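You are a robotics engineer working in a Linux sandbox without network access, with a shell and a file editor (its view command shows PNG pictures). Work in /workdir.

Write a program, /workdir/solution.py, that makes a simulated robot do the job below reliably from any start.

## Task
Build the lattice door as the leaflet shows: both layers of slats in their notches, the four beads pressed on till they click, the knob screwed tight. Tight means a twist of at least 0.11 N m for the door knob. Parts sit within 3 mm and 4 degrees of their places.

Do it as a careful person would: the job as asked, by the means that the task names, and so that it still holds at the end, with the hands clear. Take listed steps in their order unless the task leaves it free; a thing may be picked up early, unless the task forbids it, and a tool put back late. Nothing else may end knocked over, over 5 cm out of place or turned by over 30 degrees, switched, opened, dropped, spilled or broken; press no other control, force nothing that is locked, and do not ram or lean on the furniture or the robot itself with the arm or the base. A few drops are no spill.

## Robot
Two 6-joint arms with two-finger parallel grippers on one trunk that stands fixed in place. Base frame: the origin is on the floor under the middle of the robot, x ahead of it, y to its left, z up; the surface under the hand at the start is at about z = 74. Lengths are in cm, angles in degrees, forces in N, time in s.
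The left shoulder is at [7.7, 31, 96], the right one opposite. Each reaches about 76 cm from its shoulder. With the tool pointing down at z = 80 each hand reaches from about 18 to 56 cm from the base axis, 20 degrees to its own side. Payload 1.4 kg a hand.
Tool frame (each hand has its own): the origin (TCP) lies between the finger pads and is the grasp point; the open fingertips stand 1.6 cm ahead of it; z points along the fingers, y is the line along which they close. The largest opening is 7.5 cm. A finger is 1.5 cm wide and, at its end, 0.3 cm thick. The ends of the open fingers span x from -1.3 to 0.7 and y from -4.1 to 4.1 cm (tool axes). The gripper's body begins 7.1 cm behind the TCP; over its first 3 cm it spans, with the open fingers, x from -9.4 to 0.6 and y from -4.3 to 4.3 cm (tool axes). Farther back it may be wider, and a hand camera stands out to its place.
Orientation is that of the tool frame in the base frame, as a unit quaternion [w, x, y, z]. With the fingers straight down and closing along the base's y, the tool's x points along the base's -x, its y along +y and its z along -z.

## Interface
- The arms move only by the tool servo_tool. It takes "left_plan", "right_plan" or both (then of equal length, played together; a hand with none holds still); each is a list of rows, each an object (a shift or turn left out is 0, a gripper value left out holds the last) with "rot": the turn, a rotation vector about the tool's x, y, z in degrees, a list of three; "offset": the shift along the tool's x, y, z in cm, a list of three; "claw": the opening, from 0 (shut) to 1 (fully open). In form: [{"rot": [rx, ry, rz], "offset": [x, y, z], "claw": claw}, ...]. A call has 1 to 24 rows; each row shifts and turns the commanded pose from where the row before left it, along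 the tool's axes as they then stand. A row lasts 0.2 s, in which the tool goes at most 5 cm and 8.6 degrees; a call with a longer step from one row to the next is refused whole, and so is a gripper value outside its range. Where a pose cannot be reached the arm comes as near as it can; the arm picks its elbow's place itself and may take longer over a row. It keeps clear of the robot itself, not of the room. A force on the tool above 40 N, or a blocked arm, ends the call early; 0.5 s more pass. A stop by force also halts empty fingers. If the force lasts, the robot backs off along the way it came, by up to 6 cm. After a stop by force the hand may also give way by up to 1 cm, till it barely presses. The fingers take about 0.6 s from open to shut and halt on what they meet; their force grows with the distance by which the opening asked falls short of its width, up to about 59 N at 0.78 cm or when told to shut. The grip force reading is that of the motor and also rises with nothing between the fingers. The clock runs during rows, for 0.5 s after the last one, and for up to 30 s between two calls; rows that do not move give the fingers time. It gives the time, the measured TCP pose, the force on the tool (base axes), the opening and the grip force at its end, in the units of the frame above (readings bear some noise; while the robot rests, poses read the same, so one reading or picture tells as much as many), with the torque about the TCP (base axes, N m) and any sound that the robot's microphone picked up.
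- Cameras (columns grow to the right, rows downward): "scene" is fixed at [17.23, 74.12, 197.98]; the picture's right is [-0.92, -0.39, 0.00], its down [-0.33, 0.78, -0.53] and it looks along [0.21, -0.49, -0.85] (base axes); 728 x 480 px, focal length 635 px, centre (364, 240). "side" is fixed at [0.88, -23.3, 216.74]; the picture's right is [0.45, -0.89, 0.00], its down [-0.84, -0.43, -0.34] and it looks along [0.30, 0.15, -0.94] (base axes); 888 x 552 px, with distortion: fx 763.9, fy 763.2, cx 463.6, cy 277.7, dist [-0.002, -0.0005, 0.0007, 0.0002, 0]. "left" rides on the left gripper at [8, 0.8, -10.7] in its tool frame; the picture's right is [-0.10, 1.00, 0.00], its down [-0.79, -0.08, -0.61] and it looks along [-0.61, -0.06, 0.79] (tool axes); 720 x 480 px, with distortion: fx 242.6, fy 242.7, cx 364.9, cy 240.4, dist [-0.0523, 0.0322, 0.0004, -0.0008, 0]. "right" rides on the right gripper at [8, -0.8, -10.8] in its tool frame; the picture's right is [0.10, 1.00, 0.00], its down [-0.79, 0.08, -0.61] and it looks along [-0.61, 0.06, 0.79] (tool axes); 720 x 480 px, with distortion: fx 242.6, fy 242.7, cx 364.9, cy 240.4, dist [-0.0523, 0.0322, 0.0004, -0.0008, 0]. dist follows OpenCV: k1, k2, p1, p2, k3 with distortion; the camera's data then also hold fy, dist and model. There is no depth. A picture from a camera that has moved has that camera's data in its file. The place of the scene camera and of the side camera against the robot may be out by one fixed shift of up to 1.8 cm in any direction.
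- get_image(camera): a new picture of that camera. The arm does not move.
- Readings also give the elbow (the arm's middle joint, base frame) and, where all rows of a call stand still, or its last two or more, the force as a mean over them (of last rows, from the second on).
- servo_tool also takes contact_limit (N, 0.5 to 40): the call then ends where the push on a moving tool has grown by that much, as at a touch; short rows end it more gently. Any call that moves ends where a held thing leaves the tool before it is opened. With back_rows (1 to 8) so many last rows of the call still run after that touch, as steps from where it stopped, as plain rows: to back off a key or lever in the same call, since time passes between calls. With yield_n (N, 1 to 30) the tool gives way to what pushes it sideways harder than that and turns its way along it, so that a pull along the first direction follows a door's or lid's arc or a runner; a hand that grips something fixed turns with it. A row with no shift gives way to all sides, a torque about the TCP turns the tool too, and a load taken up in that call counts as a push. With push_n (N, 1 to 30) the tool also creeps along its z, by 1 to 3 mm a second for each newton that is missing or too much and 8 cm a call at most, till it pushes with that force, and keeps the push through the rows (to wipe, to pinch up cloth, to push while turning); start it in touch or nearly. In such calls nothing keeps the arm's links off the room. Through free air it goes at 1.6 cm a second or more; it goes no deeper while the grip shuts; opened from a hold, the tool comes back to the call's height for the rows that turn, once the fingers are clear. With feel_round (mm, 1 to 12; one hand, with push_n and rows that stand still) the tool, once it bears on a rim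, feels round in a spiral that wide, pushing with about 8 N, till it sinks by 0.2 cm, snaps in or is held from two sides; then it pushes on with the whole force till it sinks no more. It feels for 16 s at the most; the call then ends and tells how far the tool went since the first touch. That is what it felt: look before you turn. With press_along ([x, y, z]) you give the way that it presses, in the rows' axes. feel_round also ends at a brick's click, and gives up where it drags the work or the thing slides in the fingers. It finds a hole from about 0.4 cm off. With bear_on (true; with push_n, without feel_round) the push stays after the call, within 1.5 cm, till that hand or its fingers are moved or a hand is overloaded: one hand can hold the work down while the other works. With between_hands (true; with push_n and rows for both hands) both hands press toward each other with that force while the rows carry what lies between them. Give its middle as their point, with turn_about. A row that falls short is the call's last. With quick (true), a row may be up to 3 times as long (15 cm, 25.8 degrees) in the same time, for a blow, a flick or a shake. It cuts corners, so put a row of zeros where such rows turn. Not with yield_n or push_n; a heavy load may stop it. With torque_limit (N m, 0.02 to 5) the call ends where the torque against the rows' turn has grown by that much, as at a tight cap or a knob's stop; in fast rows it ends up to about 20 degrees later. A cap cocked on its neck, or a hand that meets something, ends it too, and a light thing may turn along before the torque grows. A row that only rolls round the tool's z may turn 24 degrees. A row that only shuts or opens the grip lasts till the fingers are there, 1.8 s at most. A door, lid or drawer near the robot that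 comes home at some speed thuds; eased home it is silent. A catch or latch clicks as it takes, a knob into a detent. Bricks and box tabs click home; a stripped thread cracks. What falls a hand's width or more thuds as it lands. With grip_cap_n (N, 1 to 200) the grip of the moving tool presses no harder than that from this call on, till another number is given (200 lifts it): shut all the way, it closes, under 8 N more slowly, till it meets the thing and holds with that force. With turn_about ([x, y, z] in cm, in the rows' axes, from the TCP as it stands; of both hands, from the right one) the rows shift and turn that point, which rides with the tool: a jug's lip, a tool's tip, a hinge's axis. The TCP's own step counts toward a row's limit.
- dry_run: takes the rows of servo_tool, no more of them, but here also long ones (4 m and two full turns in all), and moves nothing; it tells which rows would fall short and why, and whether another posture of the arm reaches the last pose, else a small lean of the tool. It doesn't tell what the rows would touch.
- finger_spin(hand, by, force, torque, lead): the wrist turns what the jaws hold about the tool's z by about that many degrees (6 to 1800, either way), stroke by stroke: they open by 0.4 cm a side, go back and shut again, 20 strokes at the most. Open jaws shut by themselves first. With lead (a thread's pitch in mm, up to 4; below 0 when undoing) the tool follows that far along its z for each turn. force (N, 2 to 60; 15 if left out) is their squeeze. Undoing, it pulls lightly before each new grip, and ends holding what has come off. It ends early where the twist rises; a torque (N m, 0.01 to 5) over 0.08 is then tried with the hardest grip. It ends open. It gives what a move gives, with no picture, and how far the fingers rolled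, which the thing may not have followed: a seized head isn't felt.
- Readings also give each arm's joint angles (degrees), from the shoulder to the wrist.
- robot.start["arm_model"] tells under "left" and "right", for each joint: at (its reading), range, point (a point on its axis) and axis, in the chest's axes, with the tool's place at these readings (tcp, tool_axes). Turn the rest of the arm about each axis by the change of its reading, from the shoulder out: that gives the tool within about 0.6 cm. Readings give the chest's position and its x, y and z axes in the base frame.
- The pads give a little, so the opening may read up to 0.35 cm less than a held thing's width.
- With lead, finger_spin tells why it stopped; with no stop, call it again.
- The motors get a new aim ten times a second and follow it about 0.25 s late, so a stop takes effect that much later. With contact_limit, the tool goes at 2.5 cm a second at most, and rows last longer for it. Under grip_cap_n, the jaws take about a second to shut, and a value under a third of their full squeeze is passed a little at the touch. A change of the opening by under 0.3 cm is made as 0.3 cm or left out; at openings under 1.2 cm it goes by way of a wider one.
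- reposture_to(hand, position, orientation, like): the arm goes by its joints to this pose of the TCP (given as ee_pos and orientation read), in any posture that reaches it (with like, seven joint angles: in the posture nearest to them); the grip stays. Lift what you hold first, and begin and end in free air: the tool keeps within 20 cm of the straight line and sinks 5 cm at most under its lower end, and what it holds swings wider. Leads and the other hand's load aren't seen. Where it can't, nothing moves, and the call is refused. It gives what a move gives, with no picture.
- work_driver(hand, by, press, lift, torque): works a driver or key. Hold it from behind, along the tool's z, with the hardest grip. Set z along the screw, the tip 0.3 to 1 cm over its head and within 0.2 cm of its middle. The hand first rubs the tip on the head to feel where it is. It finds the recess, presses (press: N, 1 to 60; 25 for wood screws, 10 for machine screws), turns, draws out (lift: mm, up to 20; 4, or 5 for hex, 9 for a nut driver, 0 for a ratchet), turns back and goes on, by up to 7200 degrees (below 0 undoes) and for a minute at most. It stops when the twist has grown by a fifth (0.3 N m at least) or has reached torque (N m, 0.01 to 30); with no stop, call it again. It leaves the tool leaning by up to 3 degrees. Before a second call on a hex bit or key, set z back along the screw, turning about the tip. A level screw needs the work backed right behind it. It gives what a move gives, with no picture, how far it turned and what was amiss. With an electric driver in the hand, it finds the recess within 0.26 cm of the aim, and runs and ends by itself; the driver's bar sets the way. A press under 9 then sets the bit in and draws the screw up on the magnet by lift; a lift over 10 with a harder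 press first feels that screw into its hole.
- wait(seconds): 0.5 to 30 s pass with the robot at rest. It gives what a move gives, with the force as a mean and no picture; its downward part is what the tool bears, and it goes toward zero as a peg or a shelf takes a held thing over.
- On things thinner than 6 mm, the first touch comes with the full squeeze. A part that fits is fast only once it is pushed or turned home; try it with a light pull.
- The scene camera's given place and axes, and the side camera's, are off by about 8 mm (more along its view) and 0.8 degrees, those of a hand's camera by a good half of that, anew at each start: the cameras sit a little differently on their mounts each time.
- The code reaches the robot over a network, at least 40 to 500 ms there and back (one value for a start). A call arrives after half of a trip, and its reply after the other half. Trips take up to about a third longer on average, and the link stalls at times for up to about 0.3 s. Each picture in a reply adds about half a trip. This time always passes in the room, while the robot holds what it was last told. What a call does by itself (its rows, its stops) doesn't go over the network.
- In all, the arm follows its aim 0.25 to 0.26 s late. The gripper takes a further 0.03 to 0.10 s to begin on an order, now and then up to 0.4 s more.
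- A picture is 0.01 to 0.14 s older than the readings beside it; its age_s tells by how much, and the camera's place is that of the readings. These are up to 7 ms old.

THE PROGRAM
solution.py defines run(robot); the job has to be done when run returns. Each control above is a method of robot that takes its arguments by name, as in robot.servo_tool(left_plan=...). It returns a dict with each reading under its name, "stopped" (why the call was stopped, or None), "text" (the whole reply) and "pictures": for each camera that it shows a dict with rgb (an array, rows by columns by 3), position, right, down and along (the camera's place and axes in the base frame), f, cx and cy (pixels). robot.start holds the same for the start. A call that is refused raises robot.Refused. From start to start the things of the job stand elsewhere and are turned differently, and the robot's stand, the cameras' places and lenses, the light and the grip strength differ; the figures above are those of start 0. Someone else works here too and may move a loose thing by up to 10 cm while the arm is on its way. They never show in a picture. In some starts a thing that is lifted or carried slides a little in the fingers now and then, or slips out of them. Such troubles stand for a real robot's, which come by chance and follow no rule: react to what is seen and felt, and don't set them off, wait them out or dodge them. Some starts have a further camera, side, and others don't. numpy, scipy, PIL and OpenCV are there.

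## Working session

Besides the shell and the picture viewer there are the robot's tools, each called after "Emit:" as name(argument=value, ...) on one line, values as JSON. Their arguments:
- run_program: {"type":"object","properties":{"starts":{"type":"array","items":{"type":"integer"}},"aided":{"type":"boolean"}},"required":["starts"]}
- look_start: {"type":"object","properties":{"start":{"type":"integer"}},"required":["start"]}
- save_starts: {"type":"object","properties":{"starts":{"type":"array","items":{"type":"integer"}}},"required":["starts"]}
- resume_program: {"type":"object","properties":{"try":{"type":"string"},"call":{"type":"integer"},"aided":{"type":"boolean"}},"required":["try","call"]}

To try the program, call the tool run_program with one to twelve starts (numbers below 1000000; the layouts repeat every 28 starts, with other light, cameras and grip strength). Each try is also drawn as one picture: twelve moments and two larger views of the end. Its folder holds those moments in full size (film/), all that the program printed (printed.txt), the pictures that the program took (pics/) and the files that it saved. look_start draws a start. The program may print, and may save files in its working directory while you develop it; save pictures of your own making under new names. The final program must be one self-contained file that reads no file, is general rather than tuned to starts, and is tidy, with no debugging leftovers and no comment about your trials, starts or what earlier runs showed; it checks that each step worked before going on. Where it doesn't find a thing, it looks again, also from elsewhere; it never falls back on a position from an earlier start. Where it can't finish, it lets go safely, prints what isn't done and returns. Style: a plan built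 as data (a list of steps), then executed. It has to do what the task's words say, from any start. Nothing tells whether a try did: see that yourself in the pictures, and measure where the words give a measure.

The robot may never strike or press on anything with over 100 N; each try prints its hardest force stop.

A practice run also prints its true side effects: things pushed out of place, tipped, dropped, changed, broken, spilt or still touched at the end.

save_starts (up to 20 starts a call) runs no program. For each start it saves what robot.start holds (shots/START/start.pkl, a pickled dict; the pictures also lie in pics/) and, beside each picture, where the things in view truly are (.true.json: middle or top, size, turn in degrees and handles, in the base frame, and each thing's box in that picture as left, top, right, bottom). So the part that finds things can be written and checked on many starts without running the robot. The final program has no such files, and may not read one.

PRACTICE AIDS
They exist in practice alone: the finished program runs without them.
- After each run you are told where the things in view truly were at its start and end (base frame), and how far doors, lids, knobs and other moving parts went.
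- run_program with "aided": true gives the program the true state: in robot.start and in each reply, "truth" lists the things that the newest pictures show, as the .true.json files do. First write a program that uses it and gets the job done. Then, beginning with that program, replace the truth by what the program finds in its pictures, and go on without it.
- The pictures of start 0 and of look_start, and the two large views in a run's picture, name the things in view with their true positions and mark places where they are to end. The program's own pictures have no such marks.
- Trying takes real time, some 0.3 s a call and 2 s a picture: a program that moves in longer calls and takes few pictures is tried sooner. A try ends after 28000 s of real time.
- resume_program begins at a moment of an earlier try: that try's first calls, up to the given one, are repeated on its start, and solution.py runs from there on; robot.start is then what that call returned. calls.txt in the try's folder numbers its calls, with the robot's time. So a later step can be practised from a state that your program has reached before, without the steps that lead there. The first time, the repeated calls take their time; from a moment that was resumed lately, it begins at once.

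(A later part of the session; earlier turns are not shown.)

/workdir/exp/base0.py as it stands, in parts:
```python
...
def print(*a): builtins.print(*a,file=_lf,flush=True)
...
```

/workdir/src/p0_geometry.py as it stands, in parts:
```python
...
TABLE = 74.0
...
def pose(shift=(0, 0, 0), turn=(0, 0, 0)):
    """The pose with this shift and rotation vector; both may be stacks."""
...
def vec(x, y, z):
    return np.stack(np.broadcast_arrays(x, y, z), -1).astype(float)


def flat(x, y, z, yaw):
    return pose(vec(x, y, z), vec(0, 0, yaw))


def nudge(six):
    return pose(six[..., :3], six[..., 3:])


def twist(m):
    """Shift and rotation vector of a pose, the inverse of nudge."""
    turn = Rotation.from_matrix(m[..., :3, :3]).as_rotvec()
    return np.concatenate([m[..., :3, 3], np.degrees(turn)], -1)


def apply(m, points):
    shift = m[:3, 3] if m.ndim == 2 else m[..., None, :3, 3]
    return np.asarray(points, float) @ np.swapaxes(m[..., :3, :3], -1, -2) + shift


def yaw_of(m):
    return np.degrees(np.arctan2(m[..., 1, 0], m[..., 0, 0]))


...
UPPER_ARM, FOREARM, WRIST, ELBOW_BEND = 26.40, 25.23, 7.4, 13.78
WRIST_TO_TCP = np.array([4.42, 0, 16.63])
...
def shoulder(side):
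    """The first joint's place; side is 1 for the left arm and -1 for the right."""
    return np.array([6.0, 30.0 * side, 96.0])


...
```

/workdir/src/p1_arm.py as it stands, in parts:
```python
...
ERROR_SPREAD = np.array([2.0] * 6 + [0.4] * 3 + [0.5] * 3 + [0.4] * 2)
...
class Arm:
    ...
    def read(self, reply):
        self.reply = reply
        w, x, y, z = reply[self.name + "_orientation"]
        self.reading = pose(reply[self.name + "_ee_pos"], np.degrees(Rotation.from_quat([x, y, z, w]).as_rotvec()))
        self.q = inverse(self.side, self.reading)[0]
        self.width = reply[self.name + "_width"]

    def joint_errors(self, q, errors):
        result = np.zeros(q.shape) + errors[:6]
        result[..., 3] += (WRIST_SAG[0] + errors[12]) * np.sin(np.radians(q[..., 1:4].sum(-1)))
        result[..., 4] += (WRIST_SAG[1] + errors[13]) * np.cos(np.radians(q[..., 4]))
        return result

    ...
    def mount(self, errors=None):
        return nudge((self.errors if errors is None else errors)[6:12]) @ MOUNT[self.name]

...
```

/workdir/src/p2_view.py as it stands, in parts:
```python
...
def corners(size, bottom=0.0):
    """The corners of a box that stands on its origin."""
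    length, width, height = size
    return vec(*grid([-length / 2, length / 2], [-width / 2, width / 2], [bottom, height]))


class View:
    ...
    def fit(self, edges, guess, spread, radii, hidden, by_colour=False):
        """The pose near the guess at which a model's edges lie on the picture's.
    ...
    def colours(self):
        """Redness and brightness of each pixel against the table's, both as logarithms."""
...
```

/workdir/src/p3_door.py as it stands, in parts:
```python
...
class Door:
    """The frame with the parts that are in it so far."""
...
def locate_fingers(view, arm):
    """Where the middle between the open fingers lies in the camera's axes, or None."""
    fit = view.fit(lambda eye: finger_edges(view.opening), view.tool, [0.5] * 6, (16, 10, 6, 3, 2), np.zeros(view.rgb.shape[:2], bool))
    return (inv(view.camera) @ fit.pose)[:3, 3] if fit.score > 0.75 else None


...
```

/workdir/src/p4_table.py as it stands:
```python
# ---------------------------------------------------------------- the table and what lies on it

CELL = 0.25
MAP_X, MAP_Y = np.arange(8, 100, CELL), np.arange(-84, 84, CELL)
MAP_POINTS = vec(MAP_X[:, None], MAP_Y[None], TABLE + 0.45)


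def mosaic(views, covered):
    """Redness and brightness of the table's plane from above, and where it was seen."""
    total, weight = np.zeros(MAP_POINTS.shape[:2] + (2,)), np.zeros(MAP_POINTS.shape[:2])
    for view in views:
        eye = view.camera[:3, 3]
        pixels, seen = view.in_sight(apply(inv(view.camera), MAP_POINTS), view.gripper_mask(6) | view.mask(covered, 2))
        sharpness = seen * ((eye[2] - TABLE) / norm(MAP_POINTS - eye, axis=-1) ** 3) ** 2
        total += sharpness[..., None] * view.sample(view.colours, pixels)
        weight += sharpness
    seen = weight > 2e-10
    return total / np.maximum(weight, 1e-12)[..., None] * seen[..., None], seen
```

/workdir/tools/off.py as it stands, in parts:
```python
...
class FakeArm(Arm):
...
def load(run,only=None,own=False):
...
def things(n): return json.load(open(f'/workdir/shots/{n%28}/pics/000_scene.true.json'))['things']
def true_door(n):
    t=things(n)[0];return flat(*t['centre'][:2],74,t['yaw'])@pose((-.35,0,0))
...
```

View /workdir/v/a.png

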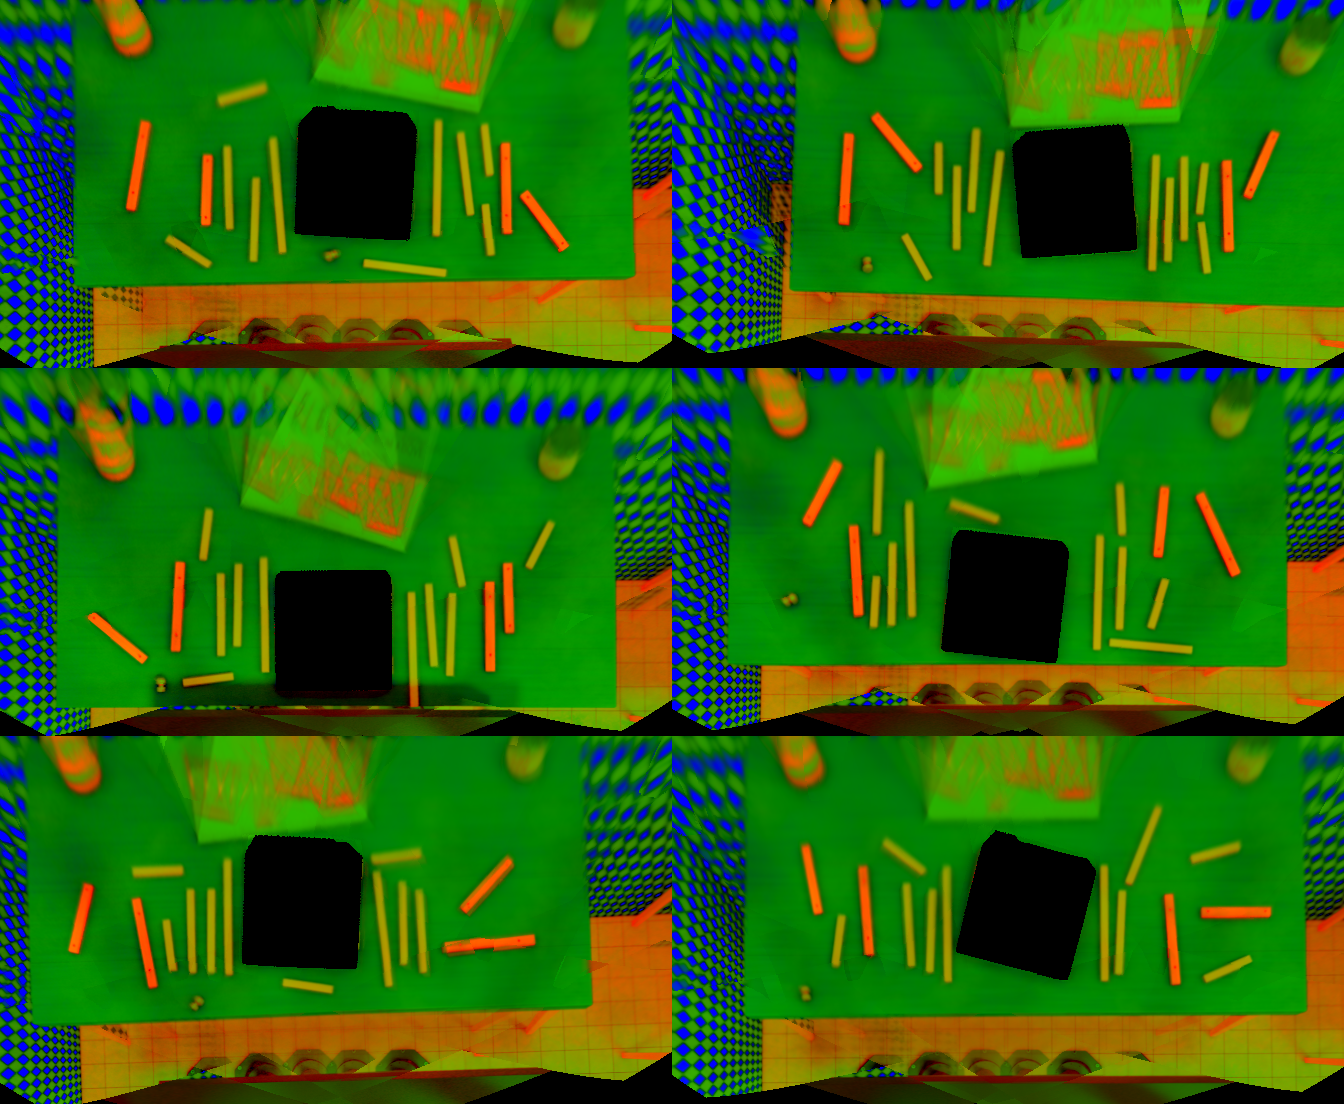

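```bash
cd /workdir; sed -i 's/^ERROR_SPREAD = .*/ERROR_SPREAD = np.array([0.6] * 3 + [2.0] * 3 + [0.4] * 3 + [0.5] * 3 + [0.3] * 2)/' src/p1_arm.py; python3 tools/t3.py | sed 's/.*err/err/'
cat >> src/p4_table.py <<'E'
def cells(points):
    """The map's rows and columns under these points."""
    return (np.clip(((points[..., 0] - MAP_X[0]) / CELL).round().astype(int), 0, len(MAP_X) - 1),
            np.clip(((points[..., 1] - MAP_Y[0]) / CELL).round().astype(int), 0, len(MAP_Y) - 1))


def footprint(points, margin=0.0):
    """The cells under a convex solid, widened by the margin."""
    covered = np.zeros(MAP_POINTS.shape[:2], np.uint8)
    cv2.fillConvexPoly(covered, cv2.convexHull(np.stack(cells(points)[::-1], -1).astype(np.int32)), 1)
    return distance_to(covered > 0) <= margin


def distance_to(region):
    return cv2.distanceTransform((~region).astype(np.uint8), cv2.DIST_L2, 5) * CELL


def blobs(region):
    count, labels = cv2.connectedComponents(region.astype(np.uint8), connectivity=4)
    areas = np.bincount(labels.ravel()) * CELL ** 2
    return [labels == i for i in range(1, count) if areas[i] > 2]


def best_bar(evidence, kinds, centre, reach):
    """The bar that covers most of the evidence (1 for, -1 against) near the centre: gain, kind, pose."""
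    offsets = np.arange(-reach, reach, CELL)
    patch = vec(offsets[:, None], offsets[None], 0)
    best = (-np.inf,)
    for yaw in np.arange(0, 180, 1.5):
        turned = flat(*centre, TABLE, yaw)
        picture = evidence[cells(apply(turned, patch))]
        for kind in kinds:
            box = tuple(int(round(side / CELL)) for side in kind.size[1::-1])
            gains = cv2.boxFilter(picture, -1, box, normalize=False, borderType=cv2.BORDER_CONSTANT) * CELL ** 2
            row, column = np.unravel_index(gains.argmax(), gains.shape)
            if gains[row, column] > best[0]:
                half_cell = [CELL / 2 * (side % 2 == 0) for side in box[::-1]]
                best = gains[row, column], kind, turned @ pose((offsets[row] - half_cell[0], offsets[column] - half_cell[1], 0))
    return best


class Part:
    """A loose part: x along it, the origin on its underside."""

    def __init__(self, kind, where):
        self.kind, self.pose = kind, where

    @property
    def solid(self):
        return apply(self.pose, corners(self.kind.size))


def find_parts(colours, seen, top):
    """The slats, beads and knob-sized things that a mosaic shows on the table's top."""
    redness, parts = colours[..., 0], []
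    for blob in blobs((redness > 0.27) & top):
        points = MAP_POINTS[blob]
        centre, reach = points[:, :2].mean(0), norm(np.ptp(points, axis=0)) / 2 + 3
        if reach < 6.5:
            parts.append(Part(KNOB, flat(*centre, TABLE, 0)))
            continue
        rest = distance_to(blob) < 0.6
        while rest.sum() * CELL ** 2 > 14 and reach < 30:
            evidence = np.where(rest, np.clip(redness / 0.27 - 1, -1, 1), -1.0 * seen).astype(np.float32)
            gain, kind, where = best_bar(evidence, SLATS + BEADS, centre, reach)
            body = footprint(Part(kind, where).solid)
            gain, kind, where = best_bar(evidence, BEADS if np.median(redness[body & seen]) > 0.8 else SLATS, centre, reach)
            part = Part(kind, where)
            beside = footprint(part.solid, 1.5) & ~footprint(part.solid, 0.7) & seen
            if gain < 0.55 * kind.size[0] * kind.size[1] or np.mean(abs(redness[beside]) < 0.2) < 0.3:
                break
            trace("found", kind.name, where[:2, 3], yaw_of(where), "gain", gain / kind.size[0] / kind.size[1], "red", float(np.median(redness[body & seen])), "free", np.mean(abs(redness[beside]) < 0.2))
            parts.append(part)
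            rest &= ~footprint(part.solid, 0.5)
    return parts


def table_top(colours, seen):
    """The cells that show bare table, and the whole top."""
    bare = seen & (abs(colours[..., 0]) < 0.13)
    bare = cv2.morphologyEx(bare.astype(np.uint8), cv2.MORPH_OPEN, np.ones((5, 5))) > 0
    largest = max(blobs(bare), key=np.sum)
    return bare, footprint(MAP_POINTS[largest])


E
cat > tools/t4.py <<'E'
exec(open('tools/off.py').read())
ims=[];C=pickle.load(open('v/cal.pkl','rb'));G=[]
def trace(*a):G.append((a[1],a[5],a[7],a[9]))
for n in C:
    arms,V=load(f'runs/010_start{n}')
    for a,e in zip(arms,C[n][0]):a.errors=e
    t=time.time();c,seen=mosaic(V[:6]+V[12:18],[apply(C[n][1],FRAME_BOX)])
    bare,top=table_top(c,seen);P=find_parts(c,seen,top);T=things(n)[1:];bad=[];E=[]
    for p in P:
        k=min(T,key=lambda o:norm(np.array(o['centre'][:2])-p.pose[:2,3]));d=norm(np.array(k['centre'][:2])-p.pose[:2,3])
        if p.kind.name not in k['name'] or d>3:bad.append((p.kind.name,p.pose[:2,3],k['name'],round(d,1)))
        else:E.append(d)
    print(n,len(E),'max %.1f'%max(E),bad,'%.1fs'%(time.time()-t))
    im=np.dstack([bare*255,top*128,np.clip(c[...,0]*300,0,255)])
    ims.append(im[::-2,::-2].astype(np.uint8))
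for k in SLATS+BEADS:
    g=np.array([x[1:] for x in G if x[0]==k.name]);print(k.name,g.min(0),g.max(0))
cv2.imwrite('v/a.png',np.vstack([np.hstack(ims[i:i+4]) for i in(0,4,8)]))
E
python3 tools/t4.py
```

```text
err [-0.41 -0.88  0.78] mis [0.14 0.27] 3.1s
err [ 1.04 -0.15 -1.34] mis [0.16 0.34] 3.2s
err [ 0.12 -0.74 -0.39] mis [0.17 0.48] 3.4s
err [-0.48  0.09 -0.45] mis [0.17 0.65] 3.2s
err [-0.05 -0.66 -0.31] mis [0.16 0.42] 2.8s
err [ 0.33 -0.13 -0.16] mis [0.16 0.43] 3.4s
err [-1.68 -0.19  1.47] mis [0.19 0.41] 3.2s
err [-0.25  0.41  0.52] mis [0.16 0.46] 3.1s
err [ 0.58  0.54 -0.37] mis [0.23 0.48] 3.5s
err [ 0.37  0.03 -0.81] mis [0.17 0.5 ] 3.5s
err [-0.21  1.14 -0.53] mis [0.17 0.3 ] 3.7s
err [0.16 0.58 1.21] mis [0.14 0.36] 3.6s
0 15 max 1.9 [('long slat', array([99.29, 54.13]), 'short slat', np.float64(38.5))] 2.8s
5 15 max 2.0 [] 2.2s
6 15 max 1.2 [] 2.9s
12 15 max 0.9 [('knob', array([50.19, 55.75]), 'short slat', np.float64(15.8))] 3.0s
15 15 max 1.2 [('knob', array([15.15,  9.21]), 'short slat', np.float64(23.8)), ('knob', array([90.77, 53.32]), 'short slat', np.float64(38.0)), ('knob', array([94.11, -2.5 ]), 'short slat', np.float64(49.2)), ('knob', array([ 95.72, -16.83]), 'short slat', np.float64(45.3)), ('knob', array([98.35, -6.34]), 'short slat', np.float64(51.7))] 2.8s
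22 15 max 0.8 [] 3.0s
25 14 max 3.0 [('medium slat', array([ 62.84, -38.32]), 'short bead', np.float64(2.1)), ('knob', array([ 97.84, -44.95]), 'short bead', np.float64(37.0))] 2.6s
26 12 max 1.1 [('medium slat', array([ 43.96, -76.01]), 'short slat', np.float64(21.2)), ('medium slat', array([55.4 , 35.21]), 'long bead', np.float64(1.4)), ('medium slat', array([ 55.72, -57.76]), 'short bead', np.float64(0.6)), ('medium slat', array([63.44, 48.72]), 'short bead', np.float64(1.5)), ('knob', array([83.13,  2.31]), 'short slat', np.float64(26.2)), ('knob', array([91.07,  8.77]), 'short slat', np.float64(26.6)), ('knob', array([93.91, 18.26]), 'short slat', np.float64(24.8))] 2.7s
27 15 max 1.7 [('long slat', array([ 34.12, -77.11]), 'short slat', np.float64(24.1)), ('knob', array([82.  , 21.12]), 'long bead', np.float64(34.3))] 3.0s
7 15 max 0.7 [] 2.6s
10 15 max 2.2 [('long slat', array([ 34.08, -75.96]), 'short bead', np.float64(23.1)), ('knob', array([95.85,  8.01]), 'short slat', np.float64(43.5)), ('knob', array([96.76, 13.09]), 'short slat', np.float64(45.9)), ('knob', array([97.92, -7.63]), 'short slat', np.float64(33.1))] 2.7s
3 15 max 1.1 [('knob', array([78.5 , 33.97]), 'short slat', np.float64(19.7)), ('knob', array([93.24, 58.53]), 'short bead', np.float64(38.4))] 2.6s
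long slat [0.6  0.48 0.32] [0.93 0.65 1.  ]
medium slat [0.72 0.45 0.42] [0.97 0.8  1.  ]
short slat [0.58 0.43 0.93] [0.95 0.58 1.  ]
long bead [0.98 0.81 0.96] [1.04 0.94 1.  ]
short bead [0.95 0.84 0.91] [1.04 0.96 1.  ]
numpy/_core/fromnumeric.py:3860: RuntimeWarning: Mean of empty slice.
  return _methods._mean(a, axis=axis, dtype=dtype,
numpy/_core/_methods.py:144: RuntimeWarning: invalid value encountered in scalar divide
  ret = ret.dtype.type(ret / rcount)
```

View /workdir/v/a.png

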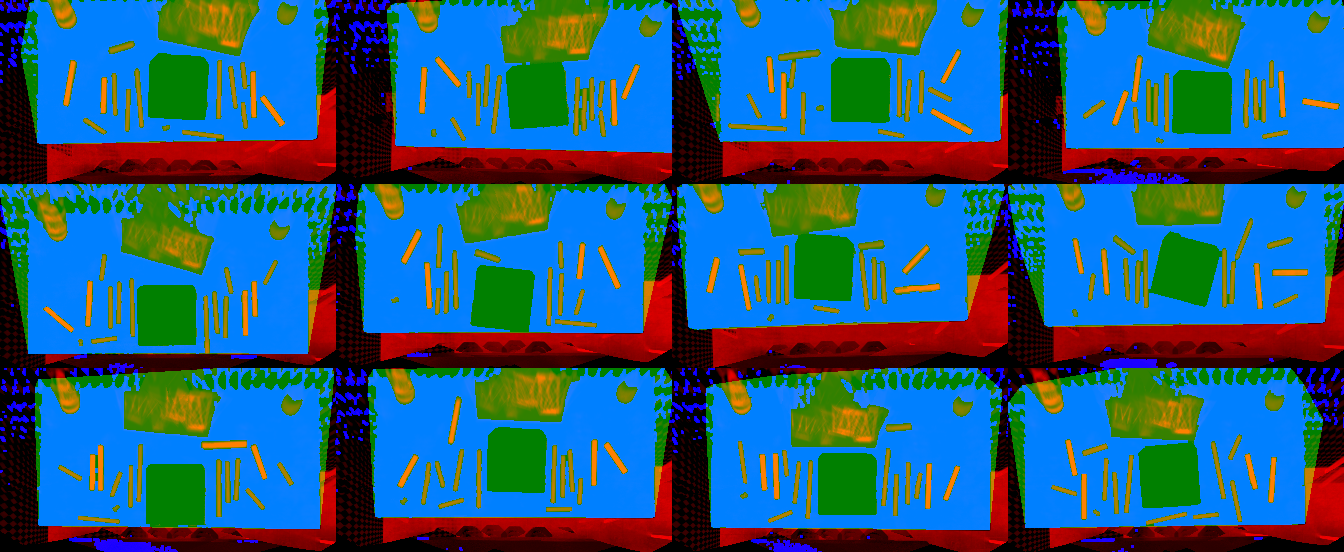

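```bash
cd /workdir; cat > tools/t5.py <<'E'
exec(open('tools/off.py').read())
import os
if not os.path.exists('v/sight.pkl'):
    C=pickle.load(open('v/cal.pkl','rb'));S={}
    for n in C:
        arms,V=load(f'runs/010_start{n}');D=Door()
        for a,e,vs in zip(arms,C[n][0],(V[:12],V[12:])):
            a.errors=e;o=[]
            for v in vs[2:]:
                f=D.fit(v,C[n][1])
                if f.score>.7 and len(f.points)>500:o.append((v.q,inv(v.camera)@f.pose))
            S[n,a.name]=(np.array([x[0] for x in o]),np.array([x[1] for x in o]),np.median([x for x in(locate_fingers(v,a) for v in vs[:6]) if x is not None],0))
    pickle.dump(S,open('v/sight.pkl','wb'))
S=pickle.load(open('v/sight.pkl','rb'))
def fw(side,q,dl):
    links = [((0, 0, 0), (0, 0, -side), 0), ((2, 0, 0), (0, 1, 0), 0),((0, 0, UPPER_ARM), (0, 1, 0), -ELBOW_BEND), ((0, 0, FOREARM), (0, 1, 0), ELBOW_BEND),((0, 0, WRIST), (-side, 0, 0), -90), ((0, 0, 0), (0, 0, -side), 0)]
    m = pose(shoulder(side))
    for i, (offset, axis, zero) in enumerate(links):
        m = m @ pose(offset)@nudge(dl[i])@pose((0,0,0), (q[..., i, None] + zero) * np.array(axis))
    return m @ pose(WRIST_TO_TCP)@nudge(dl[6])
def test(name,extra,sig,show=False):
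    R=[];X=[]
    for (n,h),(q,M,tip) in S.items():
        a=FakeArm(h);F=true_door(n)
        def f(x):
            e=x[:14];o=dict(dl=np.zeros((7,6)),dq=0,sc=1);o.update(extra(x[17:],q));MM=M.copy();MM[:,:3,3]*=o['sc']
            r=twist(inv(F@flat(x[14],x[15],0,x[16]))@fw(a.side,q+a.joint_errors(q,e)+o['dq'],o['dl'])@a.mount(e)@MM)
            return r,np.r_[(r/([.08]*3+[.15]*3)).ravel(),apply(a.mount(e),tip*o['sc'])/.04,e/ERROR_SPREAD,x[14:17]/[.04,.04,.3],x[17:]/sig]
        r=least_squares(lambda x:f(x)[1],np.zeros(17+len(sig)),loss='soft_l1',f_scale=2,max_nfev=12);R.append((f(r.x)[0].std(0),r.cost));X.append(r.x)
    X=np.array(X);print(name.ljust(12),np.mean([r[0] for r in R],0)*10,'cost %.0f'%np.mean([r[1] for r in R]),'\n    mean',X.mean(0)[17:],'\n    sd  ',X.std(0)[17:])
    if show:print(X.mean(0)[:14],X.std(0)[:14])
def dl(idx):
    def g(x,q):
        d=np.zeros((7,6))
        for v,(i,j) in zip(x,idx):d[i,j]=v
        return dict(dl=d)
    return g
test('none',lambda x,q:{},np.zeros(0),True)
test('base t',dl([(0,0),(0,1),(0,2)]),np.full(3,.5))
test('base r',dl([(0,3),(0,4)]),np.full(2,.5))
test('links',dl([(2,2),(3,2),(4,2),(6,2)]),np.full(4,.4))
test('tool',dl([(6,k) for k in range(6)]),np.array([.4]*3+[1]*3))
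test('gain',lambda x,q:dict(dq=np.radians(q-q.mean(0))*x),np.full(6,1.5))
test('scale',lambda x,q:dict(sc=1+x[0]/100),np.full(1,1.5))
test('skew',dl([(1,3),(2,3),(2,5),(3,3),(3,5),(4,5),(5,4)]),np.full(7,.7))
E
python3 tools/t5.py
```

```text
none         [1.19 1.01 1.27 1.59 1.44 1.43] cost 44 
    mean [] 
    sd   []
[ 0.02  0.27 -0.32  0.67  0.73  0.26  0.02 -0.01  0.04 -0.07 -0.07 -0.09 -0.15 -0.13] [0.61 0.74 0.87 1.55 1.18 1.7  0.34 0.3  0.4  0.34 0.29 0.25 0.27 0.19]
base t       [0.92 0.96 1.14 1.4  1.34 1.39] cost 32 
    mean [ 0.19 -0.04  0.06] 
    sd   [0.61 0.24 0.08]
base r       [0.82 0.77 0.76 1.13 0.96 1.17] cost 30 
    mean [ 0.05 -0.83] 
    sd   [0.3  0.28]
links        [1.22 1.   0.97 1.43 1.36 1.42] cost 36 
    mean [ 0.12 -0.16 -0.22  0.  ] 
    sd   [0.24 0.51 0.1  0.17]
tool         [1.14 1.03 1.16 1.6  1.46 1.45] cost 40 
    mean [ 0.15  0.01 -0.08 -0.06 -0.08 -0.16] 
    sd   [0.12 0.09 0.13 0.26 0.24 0.41]
gain         [0.77 0.8  0.65 1.48 1.39 1.54] cost 30 
    mean [-0.51  0.48 -0.22  0.04  0.01 -0.12] 
    sd   [0.37 0.59 0.23 0.35 0.3  0.06]
scale        [1.1  0.95 1.15 1.47 1.42 1.41] cost 38 
    mean [0.26] 
    sd   [1.]
skew         [0.79 0.67 1.16 1.41 1.17 1.13] cost 33 
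    mean [-0.05 -0.04 -0.03 -0.08 -0.05  0.1   0.18] 
    sd   [0.52 0.25 0.7  0.53 0.18 0.5  0.58]
```

```bash
cd /workdir; ls; ls src tools runs start0 start0/pics; wc -l src/* tools/*; cat src/p0_geometry.py src/dev.py src/p1_arm.py
```

```text
exp
pics
runs
shots
solution.py
src
start0
tools
v
runs:
002_start1
004_start10
005_start15
005_start27
006_start15
007_start8
008_start15
009_start15
010_start0
010_start10
010_start12
010_start15
010_start22
010_start25
010_start26
010_start27
010_start3
010_start5
010_start6
010_start7

src:
dev.py
p0_geometry.py
p1_arm.py
p2_view.py
p3_door.py
p4_table.py

start0:
pics

start0/pics:
000_left.json
000_left.png
000_right.json
000_right.png
000_scene.json
000_scene.png
000_side.json
000_side.png

tools:
a1.py
f1.py
f2.py
f3.py
f4.py
fing.py
fm.py
g.py
k1.py
l1.py
l2.py
lay.py
lay2.py
m1.py
m2.py
mont.py
off.py
r1.py
t0.py
t1.py
t2.py
t3.py
t4.py
t5.py
tab.py
   17 src/dev.py
  125 src/p0_geometry.py
   92 src/p1_arm.py
  145 src/p2_view.py
  193 src/p3_door.py
  105 src/p4_table.py
   37 tools/a1.py
   15 tools/f1.py
   22 tools/f2.py
   20 tools/f3.py
   20 tools/f4.py
   38 tools/fing.py
   81 tools/fm.py
   24 tools/g.py
   12 tools/k1.py
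   21 tools/l1.py
    3 tools/l2.py
   10 tools/lay.py
   33 tools/lay2.py
   28 tools/m1.py
   23 tools/m2.py
   16 tools/mont.py
   35 tools/off.py
   52 tools/r1.py
    9 tools/t0.py
    8 tools/t1.py
    7 tools/t2.py
   26 tools/t3.py
   18 tools/t4.py
   45 tools/t5.py
   10 tools/tab.py
 1290 total
"""Builds the lattice door: two layers of slats, four beads and the knob.

The hand cameras do the measuring. The door frame serves as the target that
calibrates both arms, and every part is fitted by its edges on the table, in the
fingers and in its place. Lengths are in cm, angles in degrees, poses 4 x 4.
"""
from collections import namedtuple
from functools import cached_property, partial

import cv2
import numpy as np
from numpy.linalg import inv, norm
from scipy.optimize import least_squares
from scipy.spatial.transform import Rotation

TABLE = 74.0


class Trouble(Exception):
    """A step did not work out."""


# ---------------------------------------------------------------- poses

def pose(shift=(0, 0, 0), turn=(0, 0, 0)):
    """The pose with this shift and rotation vector; both may be stacks."""
    shift, turn = np.broadcast_arrays(np.array(shift, float), np.array(turn, float))
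    result = np.zeros(shift.shape[:-1] + (4, 4))
    turns = Rotation.from_rotvec(np.radians(turn.reshape(-1, 3)))
    result[..., :3, :3] = turns.as_matrix().reshape(shift.shape + (3,))
    result[..., :3, 3] = shift
    result[..., 3, 3] = 1
    return result


def vec(x, y, z):
    return np.stack(np.broadcast_arrays(x, y, z), -1).astype(float)


def flat(x, y, z, yaw):
    return pose(vec(x, y, z), vec(0, 0, yaw))


def nudge(six):
    return pose(six[..., :3], six[..., 3:])


def twist(m):
    """Shift and rotation vector of a pose, the inverse of nudge."""
    turn = Rotation.from_matrix(m[..., :3, :3]).as_rotvec()
    return np.concatenate([m[..., :3, 3], np.degrees(turn)], -1)


def apply(m, points):
    shift = m[:3, 3] if m.ndim == 2 else m[..., None, :3, 3]
    return np.asarray(points, float) @ np.swapaxes(m[..., :3, :3], -1, -2) + shift


def yaw_of(m):
    return np.degrees(np.arctan2(m[..., 1, 0], m[..., 0, 0]))


def wrap(angle, period=360):
    return (angle + period / 2) % period - period / 2


def unit(v):
    return v / norm(v, axis=-1, keepdims=True)


def grid(*axes):
    """Every combination of the axes' values, one flat array an axis."""
    return [a.ravel() for a in np.meshgrid(*axes, indexing="ij")]


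DOWN = pose(turn=(0, 180, 0))


def hand_pose(x, y, z, yaw, lean=0, bank=0):
    """Fingers down; at yaw 0, lean points them toward +x and bank toward +y."""
    return flat(x, y, z, yaw) @ pose(turn=vec(bank, 0, 0)) @ pose(turn=vec(0, 180 - np.array(lean), 0))


# ---------------------------------------------------------------- kinematics

UPPER_ARM, FOREARM, WRIST, ELBOW_BEND = 26.40, 25.23, 7.4, 13.78
WRIST_TO_TCP = np.array([4.42, 0, 16.63])
JOINT_LOW = np.array([-148, -88, 2, -88, 2, -118])
JOINT_HIGH = np.array([173, 118, 175, 88, 178, 118])


def shoulder(side):
    """The first joint's place; side is 1 for the left arm and -1 for the right."""
    return np.array([6.0, 30.0 * side, 96.0])


def forward(side, q):
    links = [((0, 0, 0), (0, 0, -side), 0), ((2, 0, 0), (0, 1, 0), 0),
             ((0, 0, UPPER_ARM), (0, 1, 0), -ELBOW_BEND), ((0, 0, FOREARM), (0, 1, 0), ELBOW_BEND),
             ((0, 0, WRIST), (-side, 0, 0), -90), ((0, 0, 0), (0, 0, -side), 0)]
    m = pose(shoulder(side))
    for i, (offset, axis, zero) in enumerate(links):
        m = m @ pose(offset, (q[..., i, None] + zero) * np.array(axis))
    return m @ pose(WRIST_TO_TCP)


def inverse(side, m):
    """The joint angles for tool poses, and how far the arm could still stretch."""
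    along = m[..., :3, 2]
    wrist = m[..., :3, 3] - m[..., :3, :3] @ WRIST_TO_TCP - shoulder(side)
    azimuth = np.arctan2(wrist[..., 1], wrist[..., 0])
    out, across = vec(np.cos(azimuth), np.sin(azimuth), 0), vec(-np.sin(azimuth), np.cos(azimuth), 0)
    swing = np.arcsin(np.clip((along * across).sum(-1), -1, 1))
    pitch = np.arctan2((along * out).sum(-1), along[..., 2]) % (2 * np.pi)
    r = norm(wrist[..., :2], axis=-1) - 2 - WRIST * np.sin(pitch)
    h = wrist[..., 2] - WRIST * np.cos(pitch)
    span = np.hypot(r, h)
    bend = np.arccos(np.clip((span ** 2 - UPPER_ARM ** 2 - FOREARM ** 2) / (2 * UPPER_ARM * FOREARM), -1, 1))
    lift = np.arctan2(r, h) - np.arctan2(FOREARM * np.sin(bend), UPPER_ARM + FOREARM * np.cos(bend))
    hinge = unit(np.cross(along, across))
    roll = np.arctan2((m[..., :3, 1] * hinge).sum(-1), (m[..., :3, 1] * np.cross(hinge, along)).sum(-1))
    q = np.stack([-side * azimuth, lift, bend, pitch - lift - bend, side * swing, -side * roll], -1)
    return np.degrees(q) + [0, 0, ELBOW_BEND, -ELBOW_BEND, 90, 0], UPPER_ARM + FOREARM - span


import pickle, builtins, time as _time, traceback
np.set_printoptions(precision=2,suppress=True,linewidth=220)
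_lf=[None]
def trace(*a):
    if _lf[0] is None:_lf[0]=open('log.txt','w')
    builtins.print(*[('%.2f'%x if isinstance(x,float) else x) for x in a],file=_lf[0],flush=True)
def remark(reply):
    keys=('time_s','left_','right_','chest','truth')
    t=[l for l in reply['text'].split('\n') if l.strip() and not l.startswith(keys) and 'joints allow' not in l]
    return ' | '.join(t)[:400]
_n=[0];TRUTH=[None]
def keep(view):
    _n[0]+=1;view.number=_n[0]
    d={k:v for k,v in view.__dict__.items() if k not in('arm','rgb')}
    d.update(name=view.arm.name,errors=view.arm.errors.copy(),truth=view.arm.reply.get('truth'),held=view.arm.held and tuple(view.arm.held))
    with open('views.pkl','ab') as f: pickle.dump(d,f)
    trace('view',_n[0],view.arm.name)
# ---------------------------------------------------------------- arms

MAX_OPENING = 7.5
TIP = 1.6
# A finger's outline in tool axes: z, thickness, and x of its back edge.
FINGER = np.array([(1.2, 0.37, -0.92), (0.2, 0.53, -1.81), (-0.2, 0.59, -2.06), (-0.8, 0.70, -2.43),
                   (-1.2, 0.81, -2.68), (-3.2, 1.64, -3.93), (-5.2, 2.5, -5.2)])
FINGER_FRONT = 0.55
MOUNT = {"left": pose((7.98, 0.78, -10.72), (-28.46, -31.35, 91.77)),
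         "right": pose((7.98, -0.78, -10.80), (-30.55, -27.72, 81.09))}
# Expected spread of the calibration: six joint zeros, the camera's mount, two wrist sags.
ERROR_SPREAD = np.array([0.6] * 3 + [2.0] * 3 + [0.4] * 3 + [0.5] * 3 + [0.3] * 2)
WRIST_SAG = np.array([0.7, 0.5])


class Arm:
    """One arm. Its goals and its tool are true poses; its aim is what the motors are told."""

    def __init__(self, robot, name):
        self.robot, self.name = robot, name
        self.side = 1 if name == "left" else -1
        self.errors = np.zeros(len(ERROR_SPREAD))
        self.held = None
        self.read(robot.start)
        self.aim = self.reading

    def read(self, reply):
        self.reply = reply
        w, x, y, z = reply[self.name + "_orientation"]
        self.reading = pose(reply[self.name + "_ee_pos"], np.degrees(Rotation.from_quat([x, y, z, w]).as_rotvec()))
        self.q = inverse(self.side, self.reading)[0]
        self.width = reply[self.name + "_width"]

    def joint_errors(self, q, errors):
        result = np.zeros(q.shape) + errors[:6]
        result[..., 3] += (WRIST_SAG[0] + errors[12]) * np.sin(np.radians(q[..., 1:4].sum(-1)))
        result[..., 4] += (WRIST_SAG[1] + errors[13]) * np.cos(np.radians(q[..., 4]))
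        return result

    def tool_at(self, q, errors=None):
        return forward(self.side, q + self.joint_errors(q, self.errors if errors is None else errors))

    def mount(self, errors=None):
        return nudge((self.errors if errors is None else errors)[6:12]) @ MOUNT[self.name]

    @property
    def tool(self):
        return self.tool_at(self.q)

    @property
    def goal(self):
        return self.tool_at(inverse(self.side, self.aim)[0])

    def aim_for(self, goal):
        q = inverse(self.side, goal)[0]
        return forward(self.side, q - self.joint_errors(q - self.joint_errors(q, self.errors), self.errors))

    def steps(self, goals, speed):
        """Rows that lead through the goals, each with the aim that it ends at."""
        aim, steps = self.aim, []
        for goal in goals:
            end = self.aim_for(goal)
            change = twist(inv(aim) @ end)
            count = int(max(norm(change[:3]) / speed, norm(change[3:]) / min(8, 2 + 2 * speed))) + 1
            shift = (end[:3, 3] - aim[:3, 3]) / count
            for _ in range(count):
                offset = aim[:3, :3].T @ shift
                aim = aim @ pose(offset, change[3:] / count)
                steps.append(({"offset": offset.tolist(), "rot": (change[3:] / count).tolist()}, aim))
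        return steps

    def follow(self, goals, speed=3.5, rest=1, opening=None, **options):
        """Moves through the goals at speed cm a row. Returns why it stopped early, or None."""
        steps = self.steps(goals, speed)
        steps += [({"offset": [0, 0, 0]}, steps[-1][1] if steps else self.aim)] * rest
        claw = {} if opening is None else {"claw": float(np.clip(opening / MAX_OPENING, 0, 1))}
        for first in range(0, len(steps), 24):
            part = steps[first:first + 24]
            reply = self.robot.servo_tool(**{self.name + "_plan": [dict(row, **claw) for row, _ in part]}, **options)
            self.read(reply)
            self.aim = part[-1][1]
            lag = twist(inv(self.aim) @ self.reading)
            trace(self.name, "t %.0f" % reply["time_s"], "at", self.tool[:3, 3], "lag", self.reading[:3, 3] - self.aim[:3, 3], lag[3:], "w", self.width, remark(reply))
            if reply["stopped"] or "fell short" in reply["text"] or norm(lag[:3]) > 4:
                self.aim = self.reading
                return reply["stopped"] or "the arm fell short"
        return None

    def grip(self, opening):
        self.follow([], opening=opening)
```

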